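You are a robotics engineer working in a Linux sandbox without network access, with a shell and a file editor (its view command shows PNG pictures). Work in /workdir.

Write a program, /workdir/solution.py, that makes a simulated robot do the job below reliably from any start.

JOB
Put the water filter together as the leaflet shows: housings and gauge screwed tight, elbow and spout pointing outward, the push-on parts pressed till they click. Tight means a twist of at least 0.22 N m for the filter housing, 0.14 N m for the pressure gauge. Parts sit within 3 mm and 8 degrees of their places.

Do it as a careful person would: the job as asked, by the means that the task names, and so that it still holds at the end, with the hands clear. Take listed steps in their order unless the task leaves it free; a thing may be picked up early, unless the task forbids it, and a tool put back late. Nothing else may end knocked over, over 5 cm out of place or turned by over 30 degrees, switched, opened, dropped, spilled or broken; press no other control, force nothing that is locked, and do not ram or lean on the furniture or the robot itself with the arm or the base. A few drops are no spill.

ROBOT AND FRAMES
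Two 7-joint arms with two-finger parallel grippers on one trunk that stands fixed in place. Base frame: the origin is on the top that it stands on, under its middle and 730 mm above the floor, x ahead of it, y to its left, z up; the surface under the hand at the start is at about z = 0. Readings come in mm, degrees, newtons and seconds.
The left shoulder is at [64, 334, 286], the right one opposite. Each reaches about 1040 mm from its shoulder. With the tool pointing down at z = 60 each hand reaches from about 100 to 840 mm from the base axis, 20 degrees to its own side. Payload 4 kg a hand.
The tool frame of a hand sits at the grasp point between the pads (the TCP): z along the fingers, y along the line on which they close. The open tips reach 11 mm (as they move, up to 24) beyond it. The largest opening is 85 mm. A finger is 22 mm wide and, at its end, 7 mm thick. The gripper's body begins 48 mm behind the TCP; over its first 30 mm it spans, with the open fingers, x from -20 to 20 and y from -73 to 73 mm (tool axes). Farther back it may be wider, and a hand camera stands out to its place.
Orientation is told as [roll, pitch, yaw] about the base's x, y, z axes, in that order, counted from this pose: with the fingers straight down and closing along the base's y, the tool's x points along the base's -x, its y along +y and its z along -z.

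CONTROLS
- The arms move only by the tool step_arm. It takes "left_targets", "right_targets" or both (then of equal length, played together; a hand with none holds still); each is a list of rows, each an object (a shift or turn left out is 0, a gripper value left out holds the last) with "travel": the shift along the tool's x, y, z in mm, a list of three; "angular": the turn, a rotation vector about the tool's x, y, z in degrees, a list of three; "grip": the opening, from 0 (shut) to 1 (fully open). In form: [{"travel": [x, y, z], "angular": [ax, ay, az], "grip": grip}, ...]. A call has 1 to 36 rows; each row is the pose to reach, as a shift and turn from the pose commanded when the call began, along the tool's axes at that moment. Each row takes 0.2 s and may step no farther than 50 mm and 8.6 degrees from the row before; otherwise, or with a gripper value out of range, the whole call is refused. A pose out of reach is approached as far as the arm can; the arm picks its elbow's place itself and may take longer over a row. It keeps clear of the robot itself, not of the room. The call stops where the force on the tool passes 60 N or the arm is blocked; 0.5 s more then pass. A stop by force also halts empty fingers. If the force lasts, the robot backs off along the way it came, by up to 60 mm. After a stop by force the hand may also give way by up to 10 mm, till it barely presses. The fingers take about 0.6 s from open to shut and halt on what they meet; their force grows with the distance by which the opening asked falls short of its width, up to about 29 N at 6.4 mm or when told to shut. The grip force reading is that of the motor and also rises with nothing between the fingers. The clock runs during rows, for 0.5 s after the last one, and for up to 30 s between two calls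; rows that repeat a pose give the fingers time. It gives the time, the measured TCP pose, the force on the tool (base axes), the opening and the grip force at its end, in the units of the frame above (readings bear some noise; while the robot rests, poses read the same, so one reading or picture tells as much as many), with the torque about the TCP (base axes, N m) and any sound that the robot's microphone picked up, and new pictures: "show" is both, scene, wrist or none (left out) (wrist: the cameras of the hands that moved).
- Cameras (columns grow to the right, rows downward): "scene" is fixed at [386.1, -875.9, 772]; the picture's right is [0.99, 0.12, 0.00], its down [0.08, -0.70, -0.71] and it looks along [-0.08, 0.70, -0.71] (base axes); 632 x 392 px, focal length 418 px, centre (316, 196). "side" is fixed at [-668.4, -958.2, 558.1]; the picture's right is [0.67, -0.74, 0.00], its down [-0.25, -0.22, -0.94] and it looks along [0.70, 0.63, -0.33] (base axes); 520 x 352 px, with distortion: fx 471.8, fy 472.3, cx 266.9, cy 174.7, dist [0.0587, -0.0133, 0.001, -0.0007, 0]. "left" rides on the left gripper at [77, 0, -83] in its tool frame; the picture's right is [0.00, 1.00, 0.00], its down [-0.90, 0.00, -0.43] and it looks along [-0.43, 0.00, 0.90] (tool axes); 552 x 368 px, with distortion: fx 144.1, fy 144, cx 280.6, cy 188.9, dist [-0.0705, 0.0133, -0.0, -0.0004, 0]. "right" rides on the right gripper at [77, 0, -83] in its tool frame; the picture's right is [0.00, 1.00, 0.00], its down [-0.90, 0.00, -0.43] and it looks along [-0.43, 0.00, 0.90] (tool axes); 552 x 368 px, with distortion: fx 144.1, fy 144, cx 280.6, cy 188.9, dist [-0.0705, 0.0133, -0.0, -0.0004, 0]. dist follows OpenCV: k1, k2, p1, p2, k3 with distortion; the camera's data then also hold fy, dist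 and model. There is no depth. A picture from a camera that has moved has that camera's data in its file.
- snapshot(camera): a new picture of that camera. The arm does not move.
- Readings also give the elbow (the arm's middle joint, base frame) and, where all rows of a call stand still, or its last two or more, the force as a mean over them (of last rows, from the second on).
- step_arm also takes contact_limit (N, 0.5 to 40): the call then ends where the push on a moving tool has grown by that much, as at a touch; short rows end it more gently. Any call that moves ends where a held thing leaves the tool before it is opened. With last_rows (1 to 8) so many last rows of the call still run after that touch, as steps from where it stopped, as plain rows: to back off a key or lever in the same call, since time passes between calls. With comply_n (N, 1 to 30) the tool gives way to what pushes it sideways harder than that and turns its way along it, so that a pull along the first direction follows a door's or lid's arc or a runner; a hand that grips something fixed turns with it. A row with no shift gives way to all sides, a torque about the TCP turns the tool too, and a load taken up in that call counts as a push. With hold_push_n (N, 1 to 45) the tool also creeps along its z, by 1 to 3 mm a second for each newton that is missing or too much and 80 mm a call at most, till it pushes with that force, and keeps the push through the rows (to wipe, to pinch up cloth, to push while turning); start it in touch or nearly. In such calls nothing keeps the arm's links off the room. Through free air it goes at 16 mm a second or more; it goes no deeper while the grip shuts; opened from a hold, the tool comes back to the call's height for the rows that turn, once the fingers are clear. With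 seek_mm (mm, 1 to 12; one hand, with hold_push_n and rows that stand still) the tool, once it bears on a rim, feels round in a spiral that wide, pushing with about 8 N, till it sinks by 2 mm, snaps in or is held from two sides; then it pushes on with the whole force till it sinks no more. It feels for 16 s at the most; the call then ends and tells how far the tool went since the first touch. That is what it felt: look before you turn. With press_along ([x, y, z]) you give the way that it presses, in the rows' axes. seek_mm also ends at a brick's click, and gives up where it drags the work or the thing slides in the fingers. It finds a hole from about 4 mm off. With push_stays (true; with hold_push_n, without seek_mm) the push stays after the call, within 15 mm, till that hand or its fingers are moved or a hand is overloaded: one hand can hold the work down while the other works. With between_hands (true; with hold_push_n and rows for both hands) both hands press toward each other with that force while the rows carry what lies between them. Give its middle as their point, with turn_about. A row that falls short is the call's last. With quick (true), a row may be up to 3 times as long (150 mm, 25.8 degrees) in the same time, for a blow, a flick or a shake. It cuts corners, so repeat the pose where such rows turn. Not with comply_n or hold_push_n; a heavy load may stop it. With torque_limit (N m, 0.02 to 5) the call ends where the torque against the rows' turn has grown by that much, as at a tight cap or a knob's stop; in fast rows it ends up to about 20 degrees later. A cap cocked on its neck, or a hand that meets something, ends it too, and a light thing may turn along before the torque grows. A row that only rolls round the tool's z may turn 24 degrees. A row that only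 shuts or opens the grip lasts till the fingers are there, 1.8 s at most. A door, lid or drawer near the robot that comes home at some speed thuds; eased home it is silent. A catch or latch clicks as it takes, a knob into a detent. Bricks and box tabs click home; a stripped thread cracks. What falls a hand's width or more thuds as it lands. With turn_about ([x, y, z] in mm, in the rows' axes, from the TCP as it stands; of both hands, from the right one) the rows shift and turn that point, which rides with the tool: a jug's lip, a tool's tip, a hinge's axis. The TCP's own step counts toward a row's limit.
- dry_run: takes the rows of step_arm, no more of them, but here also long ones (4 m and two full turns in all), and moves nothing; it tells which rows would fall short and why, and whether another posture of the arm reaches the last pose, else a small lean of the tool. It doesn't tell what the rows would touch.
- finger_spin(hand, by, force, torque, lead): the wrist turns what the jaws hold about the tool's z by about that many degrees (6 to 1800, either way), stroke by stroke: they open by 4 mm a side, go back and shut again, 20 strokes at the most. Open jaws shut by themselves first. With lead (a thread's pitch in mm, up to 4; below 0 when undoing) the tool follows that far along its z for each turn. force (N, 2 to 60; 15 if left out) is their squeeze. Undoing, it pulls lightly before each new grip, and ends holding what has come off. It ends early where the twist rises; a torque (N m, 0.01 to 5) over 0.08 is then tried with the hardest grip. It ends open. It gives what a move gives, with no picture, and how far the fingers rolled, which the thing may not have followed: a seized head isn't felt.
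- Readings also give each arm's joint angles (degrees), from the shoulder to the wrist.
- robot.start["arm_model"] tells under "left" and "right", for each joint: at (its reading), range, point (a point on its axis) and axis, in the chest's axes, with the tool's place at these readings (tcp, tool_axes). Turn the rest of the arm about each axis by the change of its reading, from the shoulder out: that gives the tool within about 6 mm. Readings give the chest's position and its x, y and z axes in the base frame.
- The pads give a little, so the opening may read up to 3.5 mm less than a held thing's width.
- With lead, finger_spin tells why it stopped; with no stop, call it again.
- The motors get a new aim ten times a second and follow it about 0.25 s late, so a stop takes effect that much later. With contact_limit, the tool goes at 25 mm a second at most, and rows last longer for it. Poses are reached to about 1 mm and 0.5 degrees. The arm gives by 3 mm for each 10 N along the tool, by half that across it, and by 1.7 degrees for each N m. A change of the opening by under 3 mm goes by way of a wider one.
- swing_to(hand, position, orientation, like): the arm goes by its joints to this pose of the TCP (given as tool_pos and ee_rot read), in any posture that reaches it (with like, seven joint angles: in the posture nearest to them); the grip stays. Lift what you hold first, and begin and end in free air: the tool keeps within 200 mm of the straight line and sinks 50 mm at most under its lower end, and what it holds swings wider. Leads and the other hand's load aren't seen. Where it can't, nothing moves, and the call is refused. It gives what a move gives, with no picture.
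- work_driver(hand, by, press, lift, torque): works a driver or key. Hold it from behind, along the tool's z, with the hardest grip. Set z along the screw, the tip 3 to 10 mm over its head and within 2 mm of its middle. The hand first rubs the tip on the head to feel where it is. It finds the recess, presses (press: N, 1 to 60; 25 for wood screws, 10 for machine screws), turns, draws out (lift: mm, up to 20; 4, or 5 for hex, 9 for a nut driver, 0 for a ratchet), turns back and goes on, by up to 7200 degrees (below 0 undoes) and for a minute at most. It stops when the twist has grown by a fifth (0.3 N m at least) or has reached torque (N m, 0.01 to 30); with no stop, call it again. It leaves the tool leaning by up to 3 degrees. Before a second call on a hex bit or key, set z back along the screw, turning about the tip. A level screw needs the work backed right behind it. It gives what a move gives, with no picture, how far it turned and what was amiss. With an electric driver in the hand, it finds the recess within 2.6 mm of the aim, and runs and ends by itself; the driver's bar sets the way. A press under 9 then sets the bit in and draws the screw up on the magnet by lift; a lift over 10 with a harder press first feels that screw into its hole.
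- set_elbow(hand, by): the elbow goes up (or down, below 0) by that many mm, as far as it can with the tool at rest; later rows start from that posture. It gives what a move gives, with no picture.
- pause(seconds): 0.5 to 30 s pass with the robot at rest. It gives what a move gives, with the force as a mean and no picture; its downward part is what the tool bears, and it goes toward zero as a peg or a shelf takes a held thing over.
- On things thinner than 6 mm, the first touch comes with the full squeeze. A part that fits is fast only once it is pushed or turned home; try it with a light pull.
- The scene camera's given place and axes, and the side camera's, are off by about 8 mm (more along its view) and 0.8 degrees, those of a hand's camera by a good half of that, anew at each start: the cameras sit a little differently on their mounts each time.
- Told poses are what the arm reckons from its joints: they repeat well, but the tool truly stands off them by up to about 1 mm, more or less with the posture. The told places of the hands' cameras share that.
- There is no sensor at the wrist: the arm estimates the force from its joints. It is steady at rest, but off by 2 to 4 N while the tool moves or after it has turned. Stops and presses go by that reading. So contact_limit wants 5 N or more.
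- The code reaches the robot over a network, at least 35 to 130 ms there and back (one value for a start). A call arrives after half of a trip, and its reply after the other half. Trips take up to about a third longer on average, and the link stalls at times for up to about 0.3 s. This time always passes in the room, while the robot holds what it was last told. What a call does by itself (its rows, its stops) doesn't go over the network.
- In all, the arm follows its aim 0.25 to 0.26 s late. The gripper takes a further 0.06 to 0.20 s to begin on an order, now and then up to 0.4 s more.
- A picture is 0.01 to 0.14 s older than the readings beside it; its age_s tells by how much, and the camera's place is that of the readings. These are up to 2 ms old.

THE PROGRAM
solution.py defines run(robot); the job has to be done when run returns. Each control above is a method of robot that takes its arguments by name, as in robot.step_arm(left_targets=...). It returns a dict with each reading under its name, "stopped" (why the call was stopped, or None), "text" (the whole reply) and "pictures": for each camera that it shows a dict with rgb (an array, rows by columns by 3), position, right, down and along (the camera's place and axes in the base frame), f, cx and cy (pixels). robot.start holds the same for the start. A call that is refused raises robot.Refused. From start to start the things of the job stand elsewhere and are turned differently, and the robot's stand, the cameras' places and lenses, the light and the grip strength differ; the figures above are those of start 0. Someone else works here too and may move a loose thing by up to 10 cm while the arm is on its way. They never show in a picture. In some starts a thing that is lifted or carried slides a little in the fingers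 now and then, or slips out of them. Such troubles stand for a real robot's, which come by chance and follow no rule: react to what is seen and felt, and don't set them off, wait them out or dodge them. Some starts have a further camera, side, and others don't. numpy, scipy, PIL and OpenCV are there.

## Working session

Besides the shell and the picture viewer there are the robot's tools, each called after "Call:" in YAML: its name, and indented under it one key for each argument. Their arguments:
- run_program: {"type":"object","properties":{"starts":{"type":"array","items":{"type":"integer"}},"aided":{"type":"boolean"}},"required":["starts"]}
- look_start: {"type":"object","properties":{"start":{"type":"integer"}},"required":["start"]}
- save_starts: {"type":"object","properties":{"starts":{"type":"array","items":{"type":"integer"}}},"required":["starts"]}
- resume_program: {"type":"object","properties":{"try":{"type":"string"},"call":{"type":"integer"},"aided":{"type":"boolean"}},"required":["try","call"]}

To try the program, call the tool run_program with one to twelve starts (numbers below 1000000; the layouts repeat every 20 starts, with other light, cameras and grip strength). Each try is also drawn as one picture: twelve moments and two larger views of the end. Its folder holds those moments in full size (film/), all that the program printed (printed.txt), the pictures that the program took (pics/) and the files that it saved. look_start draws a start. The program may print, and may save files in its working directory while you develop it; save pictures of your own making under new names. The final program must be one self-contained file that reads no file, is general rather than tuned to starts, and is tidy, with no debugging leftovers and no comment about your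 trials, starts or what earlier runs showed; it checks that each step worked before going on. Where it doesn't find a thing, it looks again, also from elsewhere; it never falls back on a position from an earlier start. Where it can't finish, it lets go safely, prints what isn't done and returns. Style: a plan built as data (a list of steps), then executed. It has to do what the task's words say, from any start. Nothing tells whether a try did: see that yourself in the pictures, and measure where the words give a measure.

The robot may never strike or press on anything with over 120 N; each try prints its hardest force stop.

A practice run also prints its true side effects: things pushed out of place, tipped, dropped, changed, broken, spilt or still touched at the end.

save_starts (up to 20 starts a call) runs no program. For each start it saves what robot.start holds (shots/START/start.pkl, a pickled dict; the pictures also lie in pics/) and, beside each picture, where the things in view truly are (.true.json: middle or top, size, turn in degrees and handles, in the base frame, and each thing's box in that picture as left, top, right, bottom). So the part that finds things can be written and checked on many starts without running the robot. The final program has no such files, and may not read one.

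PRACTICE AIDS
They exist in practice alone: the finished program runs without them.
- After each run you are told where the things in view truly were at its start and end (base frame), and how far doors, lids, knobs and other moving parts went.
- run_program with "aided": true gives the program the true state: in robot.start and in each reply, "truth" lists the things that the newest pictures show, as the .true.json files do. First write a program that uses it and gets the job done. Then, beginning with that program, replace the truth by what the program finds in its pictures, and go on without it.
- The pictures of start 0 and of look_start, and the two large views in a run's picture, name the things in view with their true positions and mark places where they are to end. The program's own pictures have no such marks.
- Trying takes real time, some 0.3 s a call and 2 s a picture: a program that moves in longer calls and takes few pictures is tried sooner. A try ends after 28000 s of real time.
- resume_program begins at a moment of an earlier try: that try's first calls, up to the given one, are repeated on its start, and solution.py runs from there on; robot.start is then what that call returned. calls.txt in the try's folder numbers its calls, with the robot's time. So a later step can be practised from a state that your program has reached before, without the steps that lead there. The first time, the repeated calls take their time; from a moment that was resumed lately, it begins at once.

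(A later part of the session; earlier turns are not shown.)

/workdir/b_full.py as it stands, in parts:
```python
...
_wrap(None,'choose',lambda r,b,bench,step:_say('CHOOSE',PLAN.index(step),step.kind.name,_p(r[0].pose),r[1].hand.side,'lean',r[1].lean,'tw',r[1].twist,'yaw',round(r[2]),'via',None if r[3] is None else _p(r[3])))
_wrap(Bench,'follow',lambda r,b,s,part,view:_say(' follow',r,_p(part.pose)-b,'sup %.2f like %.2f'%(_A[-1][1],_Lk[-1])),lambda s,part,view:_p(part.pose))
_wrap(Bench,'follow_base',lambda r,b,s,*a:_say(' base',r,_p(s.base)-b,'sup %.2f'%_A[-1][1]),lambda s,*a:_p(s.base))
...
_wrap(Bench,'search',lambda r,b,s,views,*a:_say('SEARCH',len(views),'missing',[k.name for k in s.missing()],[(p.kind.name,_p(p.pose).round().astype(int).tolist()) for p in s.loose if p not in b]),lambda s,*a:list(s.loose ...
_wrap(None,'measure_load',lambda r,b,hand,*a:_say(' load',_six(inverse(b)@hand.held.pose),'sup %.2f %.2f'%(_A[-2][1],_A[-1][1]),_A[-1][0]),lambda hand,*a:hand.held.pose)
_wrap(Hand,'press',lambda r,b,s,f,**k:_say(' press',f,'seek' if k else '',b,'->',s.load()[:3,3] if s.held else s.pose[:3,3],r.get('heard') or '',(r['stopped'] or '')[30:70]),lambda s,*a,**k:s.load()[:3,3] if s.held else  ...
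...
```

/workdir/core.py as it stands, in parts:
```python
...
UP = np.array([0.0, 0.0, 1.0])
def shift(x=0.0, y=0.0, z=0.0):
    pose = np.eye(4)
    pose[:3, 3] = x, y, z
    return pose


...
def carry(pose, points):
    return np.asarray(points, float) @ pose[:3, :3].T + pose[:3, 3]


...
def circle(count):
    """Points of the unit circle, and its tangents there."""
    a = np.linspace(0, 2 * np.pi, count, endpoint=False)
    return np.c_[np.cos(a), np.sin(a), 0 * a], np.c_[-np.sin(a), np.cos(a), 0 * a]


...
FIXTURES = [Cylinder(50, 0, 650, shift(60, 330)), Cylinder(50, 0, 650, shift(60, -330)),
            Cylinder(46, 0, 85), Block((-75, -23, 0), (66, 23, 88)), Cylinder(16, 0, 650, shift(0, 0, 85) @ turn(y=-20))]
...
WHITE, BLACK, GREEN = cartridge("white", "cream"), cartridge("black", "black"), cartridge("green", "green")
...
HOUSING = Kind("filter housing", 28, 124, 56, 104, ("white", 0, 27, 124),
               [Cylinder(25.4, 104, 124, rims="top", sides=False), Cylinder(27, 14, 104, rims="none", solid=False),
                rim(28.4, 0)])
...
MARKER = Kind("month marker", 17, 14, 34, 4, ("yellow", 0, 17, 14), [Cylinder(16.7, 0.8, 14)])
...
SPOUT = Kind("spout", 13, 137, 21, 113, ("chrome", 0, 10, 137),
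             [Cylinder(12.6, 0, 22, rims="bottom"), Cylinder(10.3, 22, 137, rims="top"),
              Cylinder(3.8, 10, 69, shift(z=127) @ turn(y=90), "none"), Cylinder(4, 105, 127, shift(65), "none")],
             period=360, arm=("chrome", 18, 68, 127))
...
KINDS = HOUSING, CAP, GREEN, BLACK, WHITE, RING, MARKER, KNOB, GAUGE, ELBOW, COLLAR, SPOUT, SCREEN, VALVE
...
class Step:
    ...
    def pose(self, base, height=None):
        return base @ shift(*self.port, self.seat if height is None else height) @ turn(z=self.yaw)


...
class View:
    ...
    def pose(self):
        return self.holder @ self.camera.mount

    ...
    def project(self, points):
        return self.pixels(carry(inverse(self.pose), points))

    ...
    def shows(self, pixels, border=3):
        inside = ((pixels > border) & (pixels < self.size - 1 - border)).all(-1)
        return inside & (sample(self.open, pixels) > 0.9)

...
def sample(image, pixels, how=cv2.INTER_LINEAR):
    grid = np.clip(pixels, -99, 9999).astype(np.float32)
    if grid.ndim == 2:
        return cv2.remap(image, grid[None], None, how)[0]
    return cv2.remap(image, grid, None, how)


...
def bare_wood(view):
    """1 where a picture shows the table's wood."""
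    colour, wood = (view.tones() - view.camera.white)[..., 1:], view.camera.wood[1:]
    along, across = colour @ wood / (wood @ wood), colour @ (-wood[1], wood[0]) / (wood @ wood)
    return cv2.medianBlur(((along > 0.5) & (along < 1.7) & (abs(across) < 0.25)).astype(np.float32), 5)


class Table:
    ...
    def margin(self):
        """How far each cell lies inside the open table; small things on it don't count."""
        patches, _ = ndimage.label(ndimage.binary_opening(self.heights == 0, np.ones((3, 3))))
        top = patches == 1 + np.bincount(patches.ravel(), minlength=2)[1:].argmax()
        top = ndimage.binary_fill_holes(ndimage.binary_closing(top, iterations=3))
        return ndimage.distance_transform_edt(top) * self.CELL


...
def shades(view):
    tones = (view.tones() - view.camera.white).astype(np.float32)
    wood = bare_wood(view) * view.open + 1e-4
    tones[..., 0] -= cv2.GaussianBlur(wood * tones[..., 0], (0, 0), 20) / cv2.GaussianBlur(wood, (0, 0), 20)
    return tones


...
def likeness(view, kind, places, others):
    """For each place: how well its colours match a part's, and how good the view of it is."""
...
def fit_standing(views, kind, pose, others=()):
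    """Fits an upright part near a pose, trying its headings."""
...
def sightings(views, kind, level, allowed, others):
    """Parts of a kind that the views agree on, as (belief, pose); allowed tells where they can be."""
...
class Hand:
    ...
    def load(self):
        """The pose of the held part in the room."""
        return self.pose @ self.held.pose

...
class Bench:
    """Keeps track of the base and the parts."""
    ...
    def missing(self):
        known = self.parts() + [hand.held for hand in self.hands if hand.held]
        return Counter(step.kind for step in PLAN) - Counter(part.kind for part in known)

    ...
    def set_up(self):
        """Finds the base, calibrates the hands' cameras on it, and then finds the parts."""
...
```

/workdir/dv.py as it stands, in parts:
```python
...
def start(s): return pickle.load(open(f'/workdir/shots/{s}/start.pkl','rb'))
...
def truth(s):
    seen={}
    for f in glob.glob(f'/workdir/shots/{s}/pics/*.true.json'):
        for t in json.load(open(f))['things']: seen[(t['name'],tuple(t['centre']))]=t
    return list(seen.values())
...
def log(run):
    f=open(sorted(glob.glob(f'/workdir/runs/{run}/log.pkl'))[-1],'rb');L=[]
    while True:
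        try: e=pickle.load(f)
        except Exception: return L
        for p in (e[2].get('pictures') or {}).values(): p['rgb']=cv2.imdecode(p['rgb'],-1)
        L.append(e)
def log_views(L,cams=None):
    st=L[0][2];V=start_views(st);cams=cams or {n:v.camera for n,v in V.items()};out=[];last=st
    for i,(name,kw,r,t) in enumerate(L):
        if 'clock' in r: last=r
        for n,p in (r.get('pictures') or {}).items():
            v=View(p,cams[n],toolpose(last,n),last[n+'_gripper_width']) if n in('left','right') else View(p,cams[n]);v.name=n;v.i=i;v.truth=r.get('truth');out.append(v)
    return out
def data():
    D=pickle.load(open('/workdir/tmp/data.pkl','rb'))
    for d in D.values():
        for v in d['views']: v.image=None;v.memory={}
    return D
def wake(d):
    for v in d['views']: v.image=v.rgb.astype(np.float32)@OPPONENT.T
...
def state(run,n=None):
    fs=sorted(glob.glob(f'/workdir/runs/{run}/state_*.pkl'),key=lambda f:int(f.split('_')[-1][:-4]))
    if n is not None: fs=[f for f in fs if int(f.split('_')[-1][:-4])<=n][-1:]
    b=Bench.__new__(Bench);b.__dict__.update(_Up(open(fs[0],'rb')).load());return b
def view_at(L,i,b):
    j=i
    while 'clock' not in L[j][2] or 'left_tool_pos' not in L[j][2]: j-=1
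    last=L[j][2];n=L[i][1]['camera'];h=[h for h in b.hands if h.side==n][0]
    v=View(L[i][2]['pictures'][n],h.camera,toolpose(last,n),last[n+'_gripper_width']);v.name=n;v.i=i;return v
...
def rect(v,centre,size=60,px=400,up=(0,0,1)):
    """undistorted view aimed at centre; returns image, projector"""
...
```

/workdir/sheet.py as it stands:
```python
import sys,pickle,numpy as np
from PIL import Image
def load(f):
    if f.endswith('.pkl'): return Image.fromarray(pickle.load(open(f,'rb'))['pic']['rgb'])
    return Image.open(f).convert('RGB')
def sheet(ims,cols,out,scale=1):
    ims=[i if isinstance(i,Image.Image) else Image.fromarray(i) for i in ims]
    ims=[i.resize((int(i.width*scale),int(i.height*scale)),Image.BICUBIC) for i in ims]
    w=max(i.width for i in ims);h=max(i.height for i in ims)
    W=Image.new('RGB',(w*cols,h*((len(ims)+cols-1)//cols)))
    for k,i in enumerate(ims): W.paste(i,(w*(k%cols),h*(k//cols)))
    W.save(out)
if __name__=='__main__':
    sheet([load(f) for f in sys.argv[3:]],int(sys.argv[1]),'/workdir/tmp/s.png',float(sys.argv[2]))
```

View /workdir/tmp/a.png

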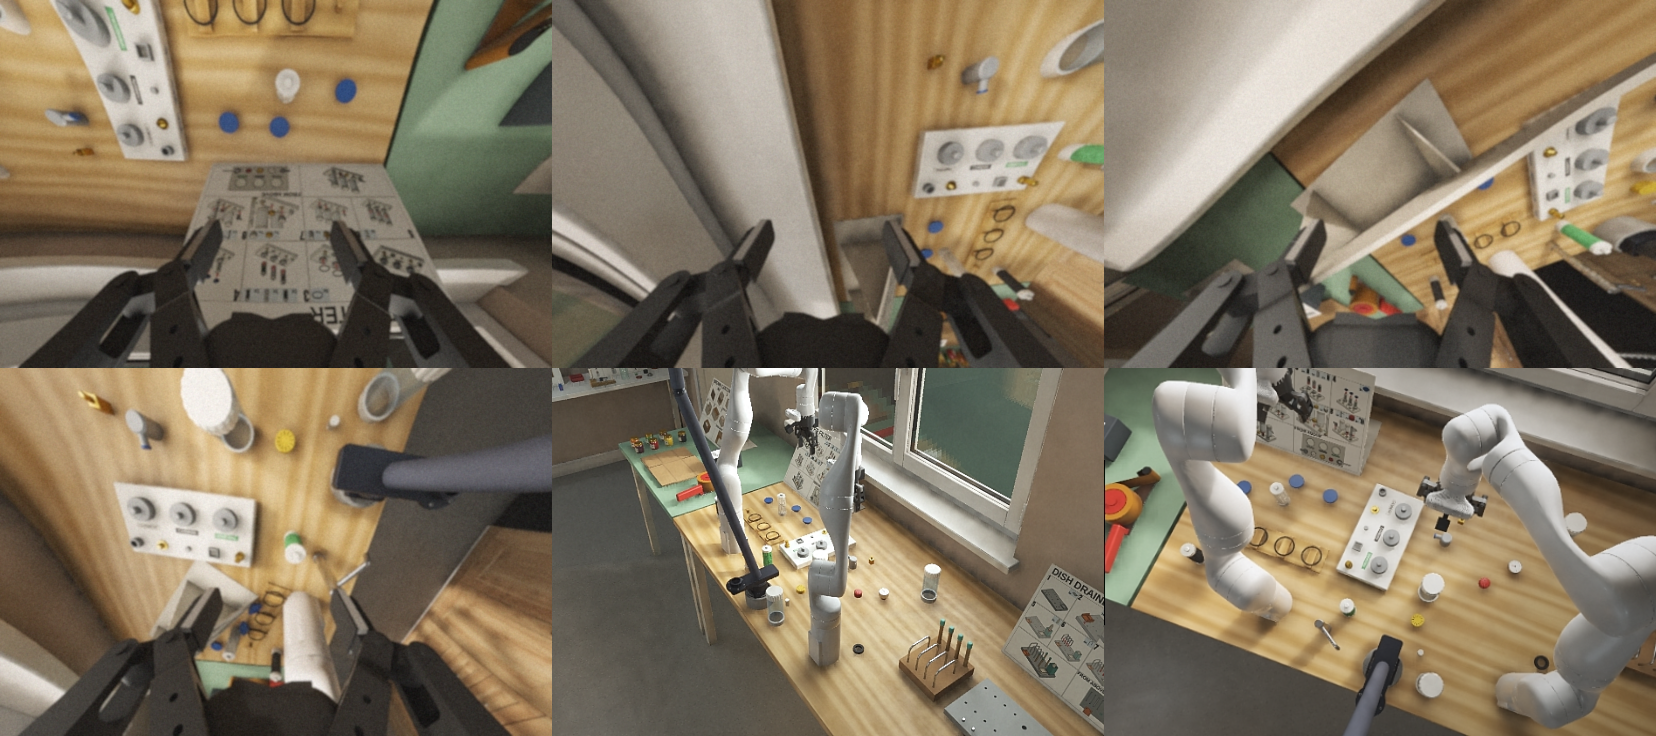

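```bash
cd /workdir; cat mapdraw.py mkdata.py; cat > t.py <<'E'
from dv import *
for s in range(20):
    T=truth(s);d=start(s)
    b=[t for t in T if t['name']=='filter base'][0]
    P=np.array([t['centre'] for t in T if t['name']!='filter base'])
    far=sorted([(t['centre'][0],t['centre'][1],t['name'][:9]) for t in T if t['centre'][0]>430])[::-1]
    print(s,b['centre'][:2],b.get('turn',b.get('turned')),'L',np.round(d['left_tool_pos']),'R',np.round(d['right_tool_pos']),'y',P[:,1].min(),P[:,1].max(),far[:4])
E
python3 t.py; ls runs | tr '\n' ' '; du -sh runs
```

```text
from dv import *
K=0.22
def P(x,y): return (int((1150-y)*K),int((900-x)*K))
def blank(s,title=''):
    im=np.full((int(1150*K),int(2300*K),3),255,np.uint8)
    for y in(330,-330):
        cv2.circle(im,P(60,y),int(46*K),(0,0,0),-1);cv2.circle(im,P(60,y),int(245*K),(200,200,200),1);cv2.circle(im,P(60,y),int(715*K),(200,200,200),1)
    cv2.circle(im,P(0,0),int(45*K),(90,90,90),-1)
    C={'ring':(0,0,0),'cartridge':(0,160,0),'cap':(0,0,255),'housing':(0,200,200),'screen':(255,0,255),'collar':(100,50,0),'elbow':(255,128,0)}
    for t in truth(s%20):
        x,y,_=t['centre']
        if 'base' in t['name']:
            T=shift(x,y)@turn(z=t['yaw']);q=carry(T,[(-140,-75,0),(140,-75,0),(140,75,0),(-140,75,0)])
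            cv2.polylines(im,[np.array([P(*p[:2]) for p in q])],True,(255,0,0))
            for u in STATIONS: cv2.circle(im,P(*carry(T,(*u,0))[:2]),5,(255,0,0))
            cv2.circle(im,P(*carry(T,(*OUTLET,0))[:2]),2,(255,0,0))
        else:
            for k,c in C.items():
                if t['name'].endswith(k): cv2.circle(im,P(x,y),max(2,int(t['size'][1]/2*K)),c,1 if k=='ring' else -1)
    cv2.putText(im,f'{s} {title}',(5,18),0,.6,(0,0,0));cv2.rectangle(im,(0,0),im.shape[1::-1],(0,0,0))
    return im
if __name__=='__main__': sheet([blank(s) for s in range(20)],4,'tmp/s.png',1)
from dv import *
import os
D={};TR={}
for run in sorted(glob.glob('runs/00[89]*')):
    run=os.path.basename(run);L=log(run);s=int(run.split('start')[1]);V=log_views(L)
    T=[]
    for n,k,r,_ in L:
        for t in r.get('truth') or []:
            if not any(u['name']==t['name'] and np.linalg.norm(np.subtract(u['centre'],t['centre']))<8 for u in T): T.append(t)
    b=[t for t in T if 'base' in t['name']][0];B=shift(*b['centre'][:2])@turn(z=b['yaw']);ok=[]
    for h in('left','right'):
        C=[v for v in V if v.name==h and v.i>0 and abs(v.holder[2,3]-180)<3]
        if len(C)==3: B1,sup=calibrate(C[0].camera,C,B);learn_colours(C[0],B1);ok.append(h)
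    D[s]=dict(views=[v for v in V if v.name in ok],truth=T,base=B1)
    for v in D[s]['views']: v.image=None;v.truth=None
    print(s,len(T),[(t['name'].split()[-1],t['centre'][:2],t['yaw']) for t in T if not t['name'].endswith(('ring','cartridge','cap','housing','base','collar','screen','elbow'))])
print({t['name']:t['size'] for d in D.values() for t in d['truth']})
pickle.dump(D,open('tmp/data.pkl','wb'))
0 [283.0, -129.0] None L [376.  14. 277.] R [ 505. -435.  335.] y -529.0 322.0 [(554.0, -407.0, 'filter ho'), (507.0, -293.0, 'filter ho'), (434.0, -252.0, 'inlet scr')]
1 [242.0, 66.0] None L [352. 498. 357.] R [370.  67. 337.] y -391.0 489.0 [(507.0, 169.0, 'centering'), (473.0, 69.0, 'filter ho')]
2 [254.0, 132.0] None L [415. 628. 266.] R [450.  91. 291.] y -298.0 596.0 [(490.0, 106.0, 'inlet elb'), (461.0, -98.0, 'pressure ')]
3 [335.0, -209.0] None L [375. -33. 280.] R [ 416. -493.  345.] y -479.0 182.0 []
4 [532.0, -127.0] None L [543. -29. 281.] R [ 389. -544.  304.] y -573.0 126.0 [(809.0, -242.0, 'centering'), (776.0, -474.0, 'sealing r'), (718.0, -419.0, 'sealing r'), (660.0, -364.0, 'sealing r')]
5 [255.0, 30.0] None L [483. 400. 339.] R [376.   8. 303.] y -308.0 444.0 [(447.0, -36.0, 'green car'), (444.0, 42.0, 'centering'), (441.0, -114.0, 'filter ho')]
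6 [278.0, 245.0] None L [460. 481. 256.] R [374.  37. 340.] y -38.0 693.0 [(514.0, 363.0, 'white car'), (471.0, 141.0, 'inlet elb'), (434.0, 259.0, 'green car')]
7 [188.0, -82.0] None L [490. 237. 299.] R [ 502. -208.  249.] y -494.0 416.0 [(467.0, -261.0, 'filter ho'), (447.0, -48.0, 'filter ho')]
8 [269.0, 72.0] None L [385. 505. 349.] R [452.  83. 267.] y -421.0 466.0 [(525.0, 105.0, 'centering')]
9 [231.0, 170.0] None L [430. 456. 355.] R [370.  62. 340.] y -308.0 546.0 [(459.0, 272.0, 'inlet scr'), (437.0, -39.0, 'inlet elb')]
10 [255.0, -120.0] None L [445. 115. 324.] R [ 425. -179.  336.] y -547.0 311.0 [(502.0, -547.0, 'filter ho')]
11 [255.0, 148.0] None L [435. 650. 290.] R [373.  49. 295.] y -167.0 607.0 [(441.0, 454.0, 'black car')]
12 [246.0, 484.0] None L [406. 457. 288.] R [375.  27. 289.] y 60.0 849.0 [(523.0, 518.0, 'centering'), (498.0, 126.0, 'filter ho')]
13 [334.0, 128.0] None L [516. 458. 278.] R [374. -44. 314.] y -377.0 568.0 [(505.0, -334.0, 'filter ho')]
14 [240.0, -464.0] None L [372. -59. 328.] R [ 391. -490.  334.] y -962.0 -6.0 [(455.0, -806.0, 'black car')]
15 [212.0, 571.0] None L [493. 510. 330.] R [373.  45. 311.] y 177.0 1022.0 [(497.0, 451.0, 'filter ho'), (443.0, 985.0, 'white car'), (441.0, 177.0, 'inlet scr')]
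16 [246.0, 644.0] None L [ 70. 806. 254.] R [375.  36. 269.] y 216.0 1049.0 [(449.0, 811.0, 'centering'), (443.0, 689.0, 'centering')]
17 [238.0, 265.0] None L [434. 587. 275.] R [375.  30. 350.] y -182.0 643.0 [(516.0, 186.0, 'filter ho'), (459.0, 300.0, 'green car')]
18 [243.0, 367.0] None L [423. 476. 297.] R [376.   2. 330.] y -1.0 929.0 [(564.0, 210.0, 'filter ho')]
19 [255.0, 180.0] None L [385. 583. 356.] R [371.  61. 326.] y -273.0 724.0 [(478.0, 153.0, 'inlet elb'), (457.0, -273.0, 'filter ho'), (433.0, 224.0, 'centering')]
002_start0 003_start0 004_start0 005_start0 006_start0 007_start0 008_start20 008_start24 009_start21 009_start22 009_start23 009_start26 009_start27 009_start29 009_start31 009_start33 009_start34 009_start35 009_start36 009_start38 010_start40 010_start41 011_start40 012_start40 013_start40 014_start40 015_start40 016_start40 017_start40 018_start40 019_start40 020_start40 021_start40 022_start42 022_start43 022_start44 022_start45 022_start46 022_start47 022_start52 022_start53 022_start54 022_start55 022_start57 022_start61 1.3G	runs
```

```bash
cd /workdir; cat > t.py <<'E'
from dv import *
ims=[]
for s in range(20):
    d=start(s);im=np.ascontiguousarray(d['pictures']['scene']['rgb']).copy();im=cv2.resize(im,(480,300));cv2.putText(im,str(s),(5,25),0,.9,(255,0,255),2);ims.append(im)
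sheet(ims,4,'tmp/s.png')
E
python3 t.py
```

```text
(no output)
```

View /workdir/tmp/s.png

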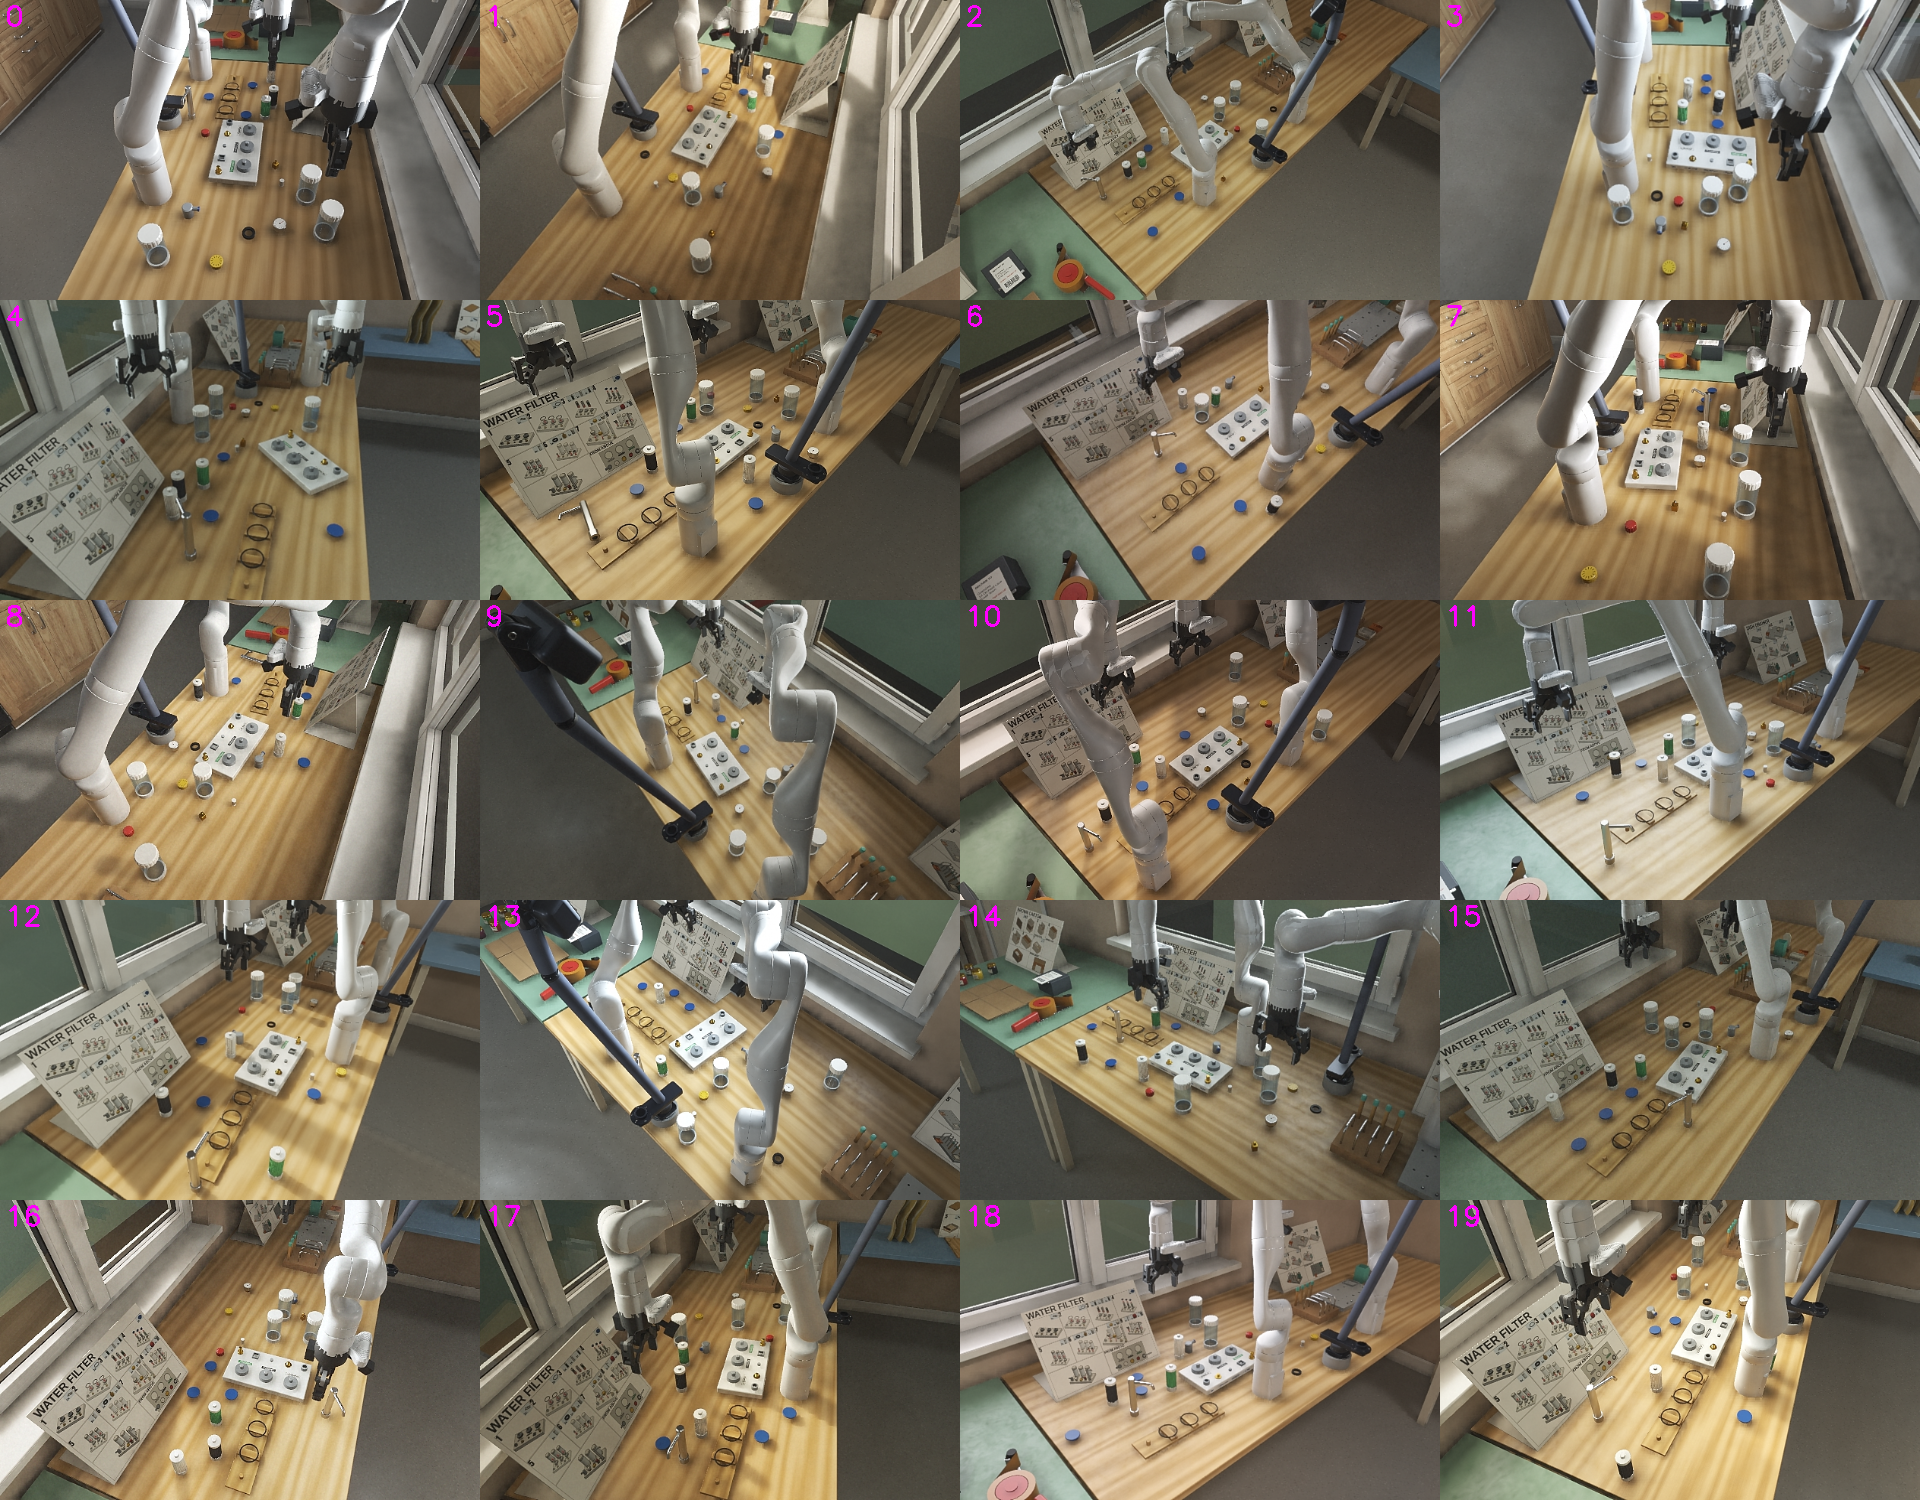

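```bash
cd /workdir; cat >> dv.py <<'E'
class Replay:
    class Refused(Exception): pass
    class End(Exception): pass
    def __init__(s,L,end=9999): s.L=L;s.start=L[0][2];s.n=0;s.end=end
    def __getattr__(s,name):
        def f(**kw):
            s.n+=1
            if s.n>s.end or s.L[s.n][0]!=name: raise s.End()
            return s.L[s.n][2]
        return f
def mapim(b,k=3):
    t=b.table;m=t.margin();im=np.dstack([255-t.heights*1.2]*3).astype(np.uint8);im[m>0,2]//=2;im[m>140,0]//=2
    im=cv2.resize(im,None,fx=k,fy=k,interpolation=0)
    P=lambda p:tuple(((np.array(p[:2])-t.grid[0,0,:2])/10*k+k/2).astype(int)[::-1].tolist())
    for p in b.loose: cv2.circle(im,P(p.pose[:3,3]),4,(255,0,0),-1)
    cv2.polylines(im,[np.array([P(p) for p in carry(b.base,[(-140,-75,0),(140,-75,0),(140,75,0),(-140,75,0)])])],True,(0,0,255))
    return np.ascontiguousarray(im[::-1,::-1])
E
cat > t.py <<'E'
from dv import *
L=log('022_start53');ims=[]
for end in (17,27,30):
    b=Bench(Replay(L,end))
    try: b.set_up()
    except Replay.End: pass
    print(end,[k.name for k in b.missing()],[(h.camera.white,h.camera.wood) for h in b.hands]);ims.append(mapim(b))
v=view_at(L,13,b);ims.append(np.hstack([v.rgb,np.dstack([bare_wood(v)*255]*3).astype(np.uint8)])[:,:1104][::1,::1]);ims[-1]=cv2.resize(ims[-1],(780,260))
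sheet(ims,2,'tmp/s.png')
E
time python3 t.py
```

```text
17 ['white cartridge', 'black cartridge', 'filter housing', 'spout'] [(array([5.4 , 0.03, 0.04], dtype=float32), array([-0.23,  0.14,  0.27], dtype=float32)), (array([5.58, 0.  , 0.  ], dtype=float32), array([-0.15,  0.15,  0.33], dtype=float32))]
27 ['white cartridge', 'filter housing', 'spout'] [(array([5.4 , 0.03, 0.04], dtype=float32), array([-0.23,  0.14,  0.27], dtype=float32)), (array([5.58, 0.  , 0.  ], dtype=float32), array([-0.15,  0.15,  0.33], dtype=float32))]
30 ['white cartridge', 'filter housing', 'spout'] [(array([5.4 , 0.03, 0.04], dtype=float32), array([-0.23,  0.14,  0.27], dtype=float32)), (array([5.58, 0.  , 0.  ], dtype=float32), array([-0.15,  0.15,  0.33], dtype=float32))]
real	1m6.342s
user	1m5.624s
sys	0m1.024s
```

View /workdir/tmp/s.png

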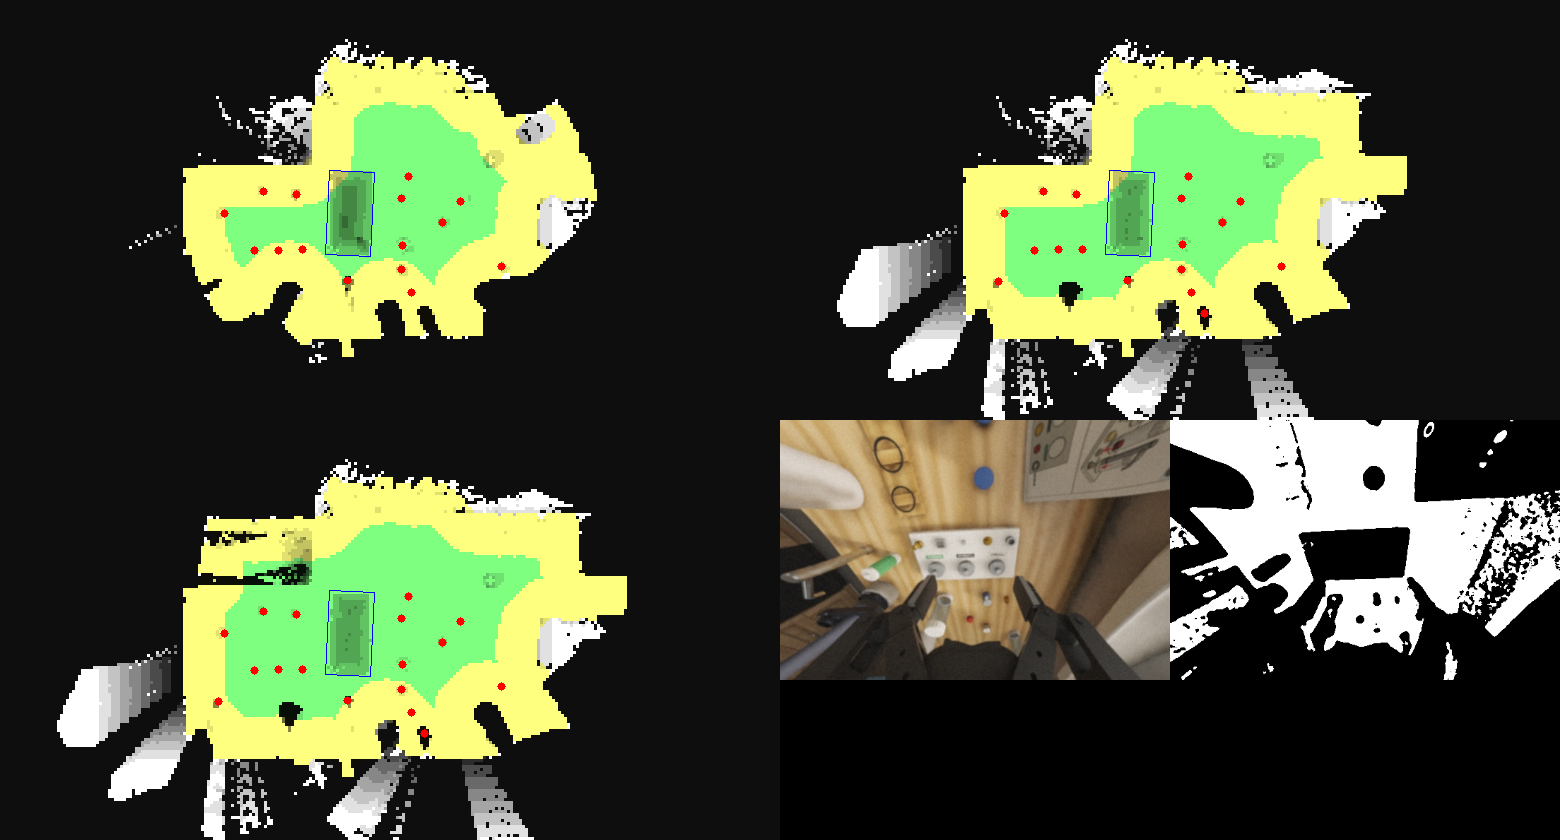

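```bash
cd /workdir; cat > mkdata2.py <<'E'
from dv import *
import os,core
D={}
for run in sorted(glob.glob('runs/022*'))+sorted(glob.glob('runs/010*')):
    run=os.path.basename(run);L=log(run);s=int(run.split('start')[1])
    fs=sorted(int(f.split('_')[-1][:-4]) for f in glob.glob(f'runs/{run}/state_*.pkl'))
    if fs: n=fs[0];b=state(run,n)
    else:
        n=30;b=Bench(Replay(L,17))
        try: b.set_up()
        except Replay.End: pass
    V=[v for v in log_views(L[:n+1],{**{h.side:h.camera for h in b.hands},'scene':None,'side':None}) if v.name in [h.side for h in b.sighted]]
    for v in V: v.image=None;v.truth=None
    P=[(KINDS.index(p.kind),p.pose) for p in b.loose]
    if s==53: P+=[(KINDS.index(k),shift(*p)) for k,p in((WHITE,(340,429)),(BLACK,(105,568)),(HOUSING,(505,-334)),(HOUSING,(0,-119)))]
    D[s]=dict(views=V,parts=P,base=b.base)
    print(s,n,len(V),len(P),[(h.camera.white,h.camera.wood) for h in b.sighted][0])
pickle.dump(D,open('tmp/data2.pkl','wb'))
E
python3 mkdata2.py; python3 -c "
from dv import *
D=data()
print([(t['name'],t['centre'],t['yaw']) for t in D[33]['truth'] if t['name']=='spout'])"; grep -h SEARCH runs/022*/trace.txt | cut -c1-100
```

```text
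42 30 12 20 (array([5.57, 0.  , 0.05], dtype=float32), array([-0.2 ,  0.12,  0.29], dtype=float32))
43 62 20 19 (array([5.24, 0.  , 0.06], dtype=float32), array([-0.37,  0.17,  0.33], dtype=float32))
44 40 15 20 (array([ 5.23, -0.02,  0.04], dtype=float32), array([-0.22,  0.15,  0.31], dtype=float32))
45 56 20 19 (array([ 5.27, -0.01, -0.01], dtype=float32), array([-0.27,  0.17,  0.3 ], dtype=float32))
46 53 20 19 (array([5.29, 0.04, 0.08], dtype=float32), array([-0.21,  0.17,  0.33], dtype=float32))
47 29 11 20 (array([5.56, 0.04, 0.06], dtype=float32), array([-0.22,  0.15,  0.33], dtype=float32))
52 40 15 20 (array([ 5.31, -0.02,  0.  ], dtype=float32), array([-0.23,  0.14,  0.3 ], dtype=float32))
53 30 12 19 (array([5.58, 0.  , 0.  ], dtype=float32), array([-0.15,  0.15,  0.33], dtype=float32))
54 33 12 20 (array([ 5.11, -0.07,  0.02], dtype=float32), array([-0.25,  0.18,  0.28], dtype=float32))
55 26 12 20 (array([5.37, 0.01, 0.04], dtype=float32), array([-0.26,  0.15,  0.3 ], dtype=float32))
57 26 11 20 (array([ 5.41, -0.04,  0.  ], dtype=float32), array([-0.21,  0.15,  0.29], dtype=float32))
61 47 17 20 (array([5.48, 0.02, 0.02], dtype=float32), array([-0.19,  0.14,  0.28], dtype=float32))
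40 28 11 20 (array([ 5.26, -0.02,  0.03], dtype=float32), array([-0.32,  0.18,  0.33], dtype=float32))
41 24 10 20 (array([ 5.36, -0.01,  0.02], dtype=float32), array([-0.21,  0.15,  0.29], dtype=float32))
[]
[30|120] SEARCH 12 missing [] [('filter housing', [346, -204, 0, 0]), ('filter housing', [324, -60, 
[62|224] SEARCH 20 missing ['filter housing'] [('filter housing', [314, -407, 0, 0]), ('filter housi
[186|415] SEARCH 6 missing [] [('filter housing', [74, -438, 0, 0]), ('black cartridge', [372, -4, 0
[436|717] SEARCH 2 missing [] [('centering cap', [267, 145, 0, 0])]
[40|133] SEARCH 15 missing [] [('filter housing', [376, 46, 0, 0]), ('filter housing', [109, -209, 0
[56|227] SEARCH 20 missing ['spout'] [('filter housing', [351, -307, 0, 0]), ('filter housing', [187
[53|198] SEARCH 20 missing ['month marker'] [('filter housing', [417, 348, 0, 0]), ('filter housing'
[297|543] SEARCH 4 missing [] [('filter housing', [254, -37, 0, 0]), ('month marker', [21, 104, 0, 0
[309|568] SEARCH 3 missing [] [('filter housing', [254, -37, 0, 0])]
[323|592] SEARCH 4 missing [] [('filter housing', [255, -37, 0, 0])]
[335|613] SEARCH 3 missing [] [('filter housing', [255, -37, 0, 0])]
[347|635] SEARCH 3 missing [] [('filter housing', [255, -37, 0, 0])]
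[359|656] SEARCH 3 missing [] [('filter housing', [254, -37, 0, 0])]
[375|684] SEARCH 5 missing [] [('filter housing', [255, -37, 0, 0])]
[389|710] SEARCH 4 missing [] [('filter housing', [254, -37, 0, 0])]
[404|732] SEARCH 3 missing [] [('filter housing', [254, -37, 0, 0])]
[416|754] SEARCH 3 missing [] [('filter housing', [254, -37, 0, 0])]
[428|776] SEARCH 3 missing [] [('filter housing', [254, -37, 0, 0])]
[440|797] SEARCH 3 missing [] [('filter housing', [254, -37, 0, 0])]
[452|818] SEARCH 3 missing [] [('filter housing', [254, -37, 0, 0])]
[464|840] SEARCH 3 missing [] [('filter housing', [254, -37, 0, 0])]
[476|861] SEARCH 3 missing [] [('filter housing', [254, -37, 0, 0])]
[490|886] SEARCH 4 missing [] [('filter housing', [255, -37, 0, 0])]
[507|913] SEARCH 4 missing [] [('filter housing', [255, -37, 0, 0])]
[519|936] SEARCH 3 missing [] [('filter housing', [254, -37, 0, 0])]
[29|106] SEARCH 11 missing [] [('filter housing', [411, -494, 0, 0]), ('filter housing', [468, -262,
[40|143] SEARCH 15 missing [] [('filter housing', [499, 125, 0, 0]), ('filter housing', [350, 62, 0,
[164|318] SEARCH 3 missing [] [('green cartridge', [67, 849, 0, 0])]
[176|337] SEARCH 3 missing [] [('green cartridge', [67, 849, 0, 0])]
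[188|360] SEARCH 3 missing [] [('green cartridge', [67, 849, 0, 0])]
[200|382] SEARCH 3 missing [] [('green cartridge', [66, 849, 0, 0])]
[212|404] SEARCH 3 missing [] [('green cartridge', [67, 849, 0, 0])]
[224|424] SEARCH 3 missing [] [('green cartridge', [67, 849, 0, 0])]
[33|124] SEARCH 12 missing [] [('filter housing', [204, -155, 0, 0]), ('filter housing', [415, -347,
[26|115] SEARCH 12 missing [] [('filter housing', [288, 370, 0, 0]), ('filter housing', [499, 451, 0
[191|313] SEARCH 1 missing [] [('sealing ring', [530, 579, 0, 0])]
[194|317] SEARCH 1 missing [] [('sealing ring', [576, 532, 0, 0])]
[26|96] SEARCH 11 missing [] [('filter housing', [323, 22, 0, 0]), ('filter housing', [516, 186, 0, 
[47|171] SEARCH 17 missing [] [('filter housing', [474, 69, 0, 0]), ('filter housing', [312, -209, 0
```

```bash
cd /workdir; cat > t.py <<'E'
from dv import *
D=pickle.load(open('tmp/data2.pkl','rb'))
D[43]['parts'].append((0,shift(74,-438)));D[46]['parts'].append((KINDS.index(MARKER),shift(21,104)))
for s in (45,53):
    d=D[s];wake(d)
    f=sightings(d['views'],SPOUT,0,lambda p:np.ones(len(p),bool),[(FIXTURES,np.eye(4))]);print(s,[(round(b,2),p[:2,3].round()) for b,p in f])
    for v in d['views']: v.image=None;v.memory={}
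pickle.dump(D,open('tmp/data2.pkl','wb'))
D1=data()
for s,d in D1.items(): print(s,[(t['centre'][:2],t['yaw']) for t in d['truth'] if t['name']=='spout'])
ims=[]
for s,k,p in ((53,WHITE,(340,429)),(53,HOUSING,(505,-334)),(43,HOUSING,(74,-438)),(46,MARKER,(21,104))):
    d=D[s];wake(d);place=np.array([[*p,0.]])
    R=[(v,*[x[0] for x in likeness(v,k,place,[(FIXTURES,np.eye(4))])]) for v in d['views']]
    R=sorted(R,key=lambda r:-r[2])[:6]
    print(s,k.name,[(v.i,round(m,2),round(w,2),sample(shades(v),v.project(place+(10,0,k.face[3]))).round(2)[0].tolist()) for v,m,w in R if w>0])
    ims+=[rect(v,place[0]+k.face[3]*UP,130,250)[0] for v,m,w in R]
sheet(ims,6,'tmp/s.png')
E
python3 t.py | sed 's/np.float64//g; s/\([0-9]\.[0-9][0-9]\)[0-9]*/\1/g'
```

```text
45 [((0.12), array([205., 624.])), ((0.1), array([ 385., -610.])), ((0.12), array([ 365., -296.])), ((0.12), array([ 335., -313.])), ((0.11), array([ 354., -610.])), ((0.08), array([ 435., -116.])), ((0.06), array([692., -59.])), ((0.07), array([ 187., -305.]))]
53 [((0.2), array([135., 141.])), ((0.14), array([275., 711.])), ((0.15), array([138., 557.])), ((0.11), array([181., 552.])), ((0.16), array([171., 421.])), ((0.11), array([360., -31.])), ((0.07), array([137., 237.])), ((0.12), array([460., 357.]))]
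20 []
24 []
21 []
22 []
23 []
26 []
27 []
29 []
31 []
33 []
34 []
35 []
36 []
38 []
53 white cartridge [(0, (0.98), (1.0), [0.21, 0.00, 0.00]), (23, (1.0), (1.0), [0.27, 0.0, 0.0]), (3, (0.99), (0.01), [0.20, -0.0, 0.0])]
53 filter housing [(19, (0.87), (1.0), [0.44, 0.01, 0.02])]
43 filter housing [(28, (0.84), (0.46), [0.28, -0.0, -0.01]), (5, (0.65), (0.1), [0.25, -0.0, -0.01]), (40, (0.85), (0.06), [-0.34, 0.05, 0.05])]
46 month marker [(38, (0.84), (0.9), [0.14, 0.11, 0.86]), (7, (0.79), (0.79), [0.11, 0.12, 0.82]), (53, (0.84), (0.78), [0.12, 0.11, 0.86]), (15, (0.81), (0.71), [0.11, 0.12, 0.83]), (3, (0.72), (0.23), [0.00, 0.14, 0.98]), (17, (0.72), (0.22), [0.15, 0.12, 0.87])]
```

View /workdir/tmp/s.png

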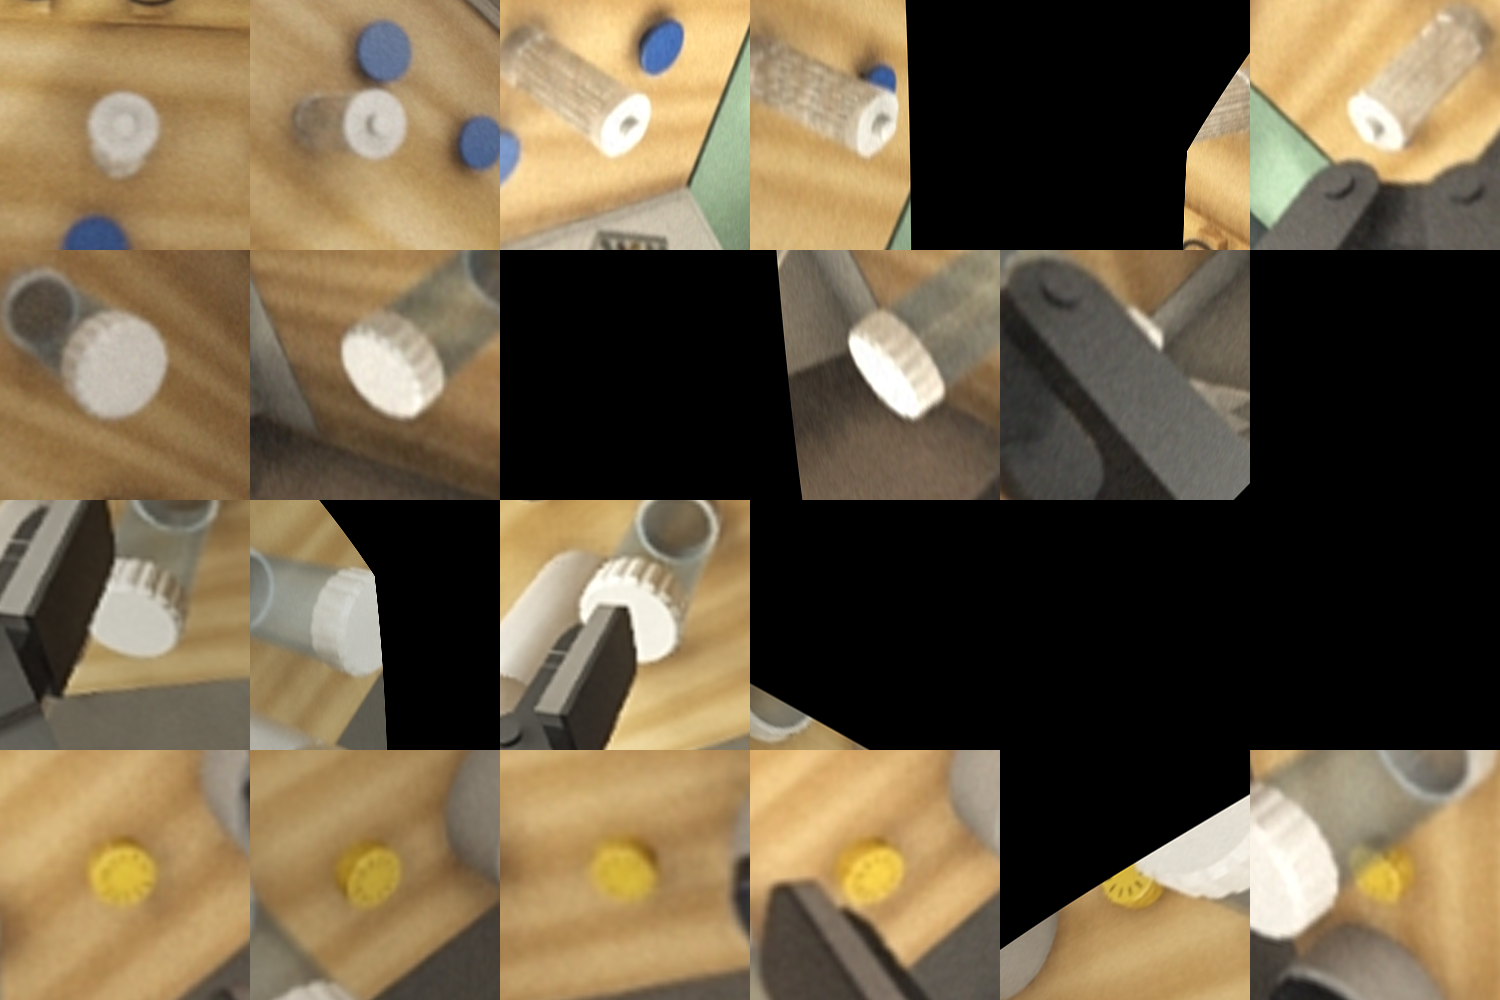

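```bash
cd /workdir; cat > t.py <<'E'
from dv import *
D=pickle.load(open('tmp/data2.pkl','rb'))
K=KINDS.index(SPOUT)
for s,p in ((45,(205,624)),(53,(135,141))):
    if not any(k==K for k,_ in D[s]['parts']): D[s]['parts'].append((K,shift(*p)))
pickle.dump(D,open('tmp/data2.pkl','wb'))
ims=[]
for s,d in D.items():
    wake(d);k=SPOUT;T=[p for i,p in d['parts'] if i==K][0];place=T[None,:3,3]
    R=[(v,*[x[0] for x in likeness(v,k,place,[(FIXTURES,np.eye(4))])]) for v in d['views']]
    R=sorted(R,key=lambda r:-r[2]-0.001*r[0].shows(r[0].project(place+130*UP))[0])[:4]
    pose,sup=fit_standing([r[0] for r in R],k,T,[(FIXTURES,np.eye(4))])
    print(s,place[0].round(),'sup %.2f'%sup,[(v.i,'%.2f %.2f'%(m,w)) for v,m,w in R if w>0])
    ims+=[rect(v,place[0]+110*UP,170,200)[0] for v,m,w in R];cv2.putText(ims[-4],str(s),(5,20),0,.7,(255,0,255),2)
    for v in d['views']: v.image=None;v.memory={}
sheet(ims,8,'tmp/s.png')
E
python3 t.py
```

```text
42 [363. 631.   0.] sup 0.67 [(0, '0.92 0.94')]
43 [ 16. 206.   0.] sup 0.73 [(53, '0.92 1.00'), (23, '0.50 0.66')]
44 [ 684. -589.    0.] sup 0.61 [(40, '0.96 1.00'), (19, '1.00 0.06')]
45 [205. 624.   0.] sup 0.19 [(26, '0.89 1.00')]
46 [398. 575.   0.] sup 0.66 [(0, '0.94 1.00'), (45, '0.94 1.00'), (31, '0.88 0.44')]
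47 [322. 136.   0.] sup 0.62 [(0, '0.94 1.00'), (0, '0.91 0.90')]
52 [213. 975.   0.] sup 0.67 [(30, '0.93 1.00'), (21, '0.90 0.56')]
53 [135. 141.   0.] sup 0.26 [(3, '0.99 1.00')]
54 [ 277. -797.    0.] sup 0.71 [(19, '0.94 1.00'), (29, '0.95 1.00'), (0, '0.94 0.90')]
55 [ 98. 779.   0.] sup 0.70 [(0, '0.81 0.99'), (16, '0.92 0.66'), (23, '0.83 0.53')]
57 [323. 669.   0.] sup 0.58 [(0, '0.95 1.00')]
61 [287. 490.   0.] sup 0.70 [(0, '0.94 1.00'), (25, '0.94 1.00'), (36, '0.94 1.00')]
40 [83. 37.  0.] sup 0.67 [(28, '0.91 1.00')]
41 [287. 490.   0.] sup 0.64 [(0, '0.95 1.00'), (24, '0.96 1.00'), (0, '0.83 0.06')]
```

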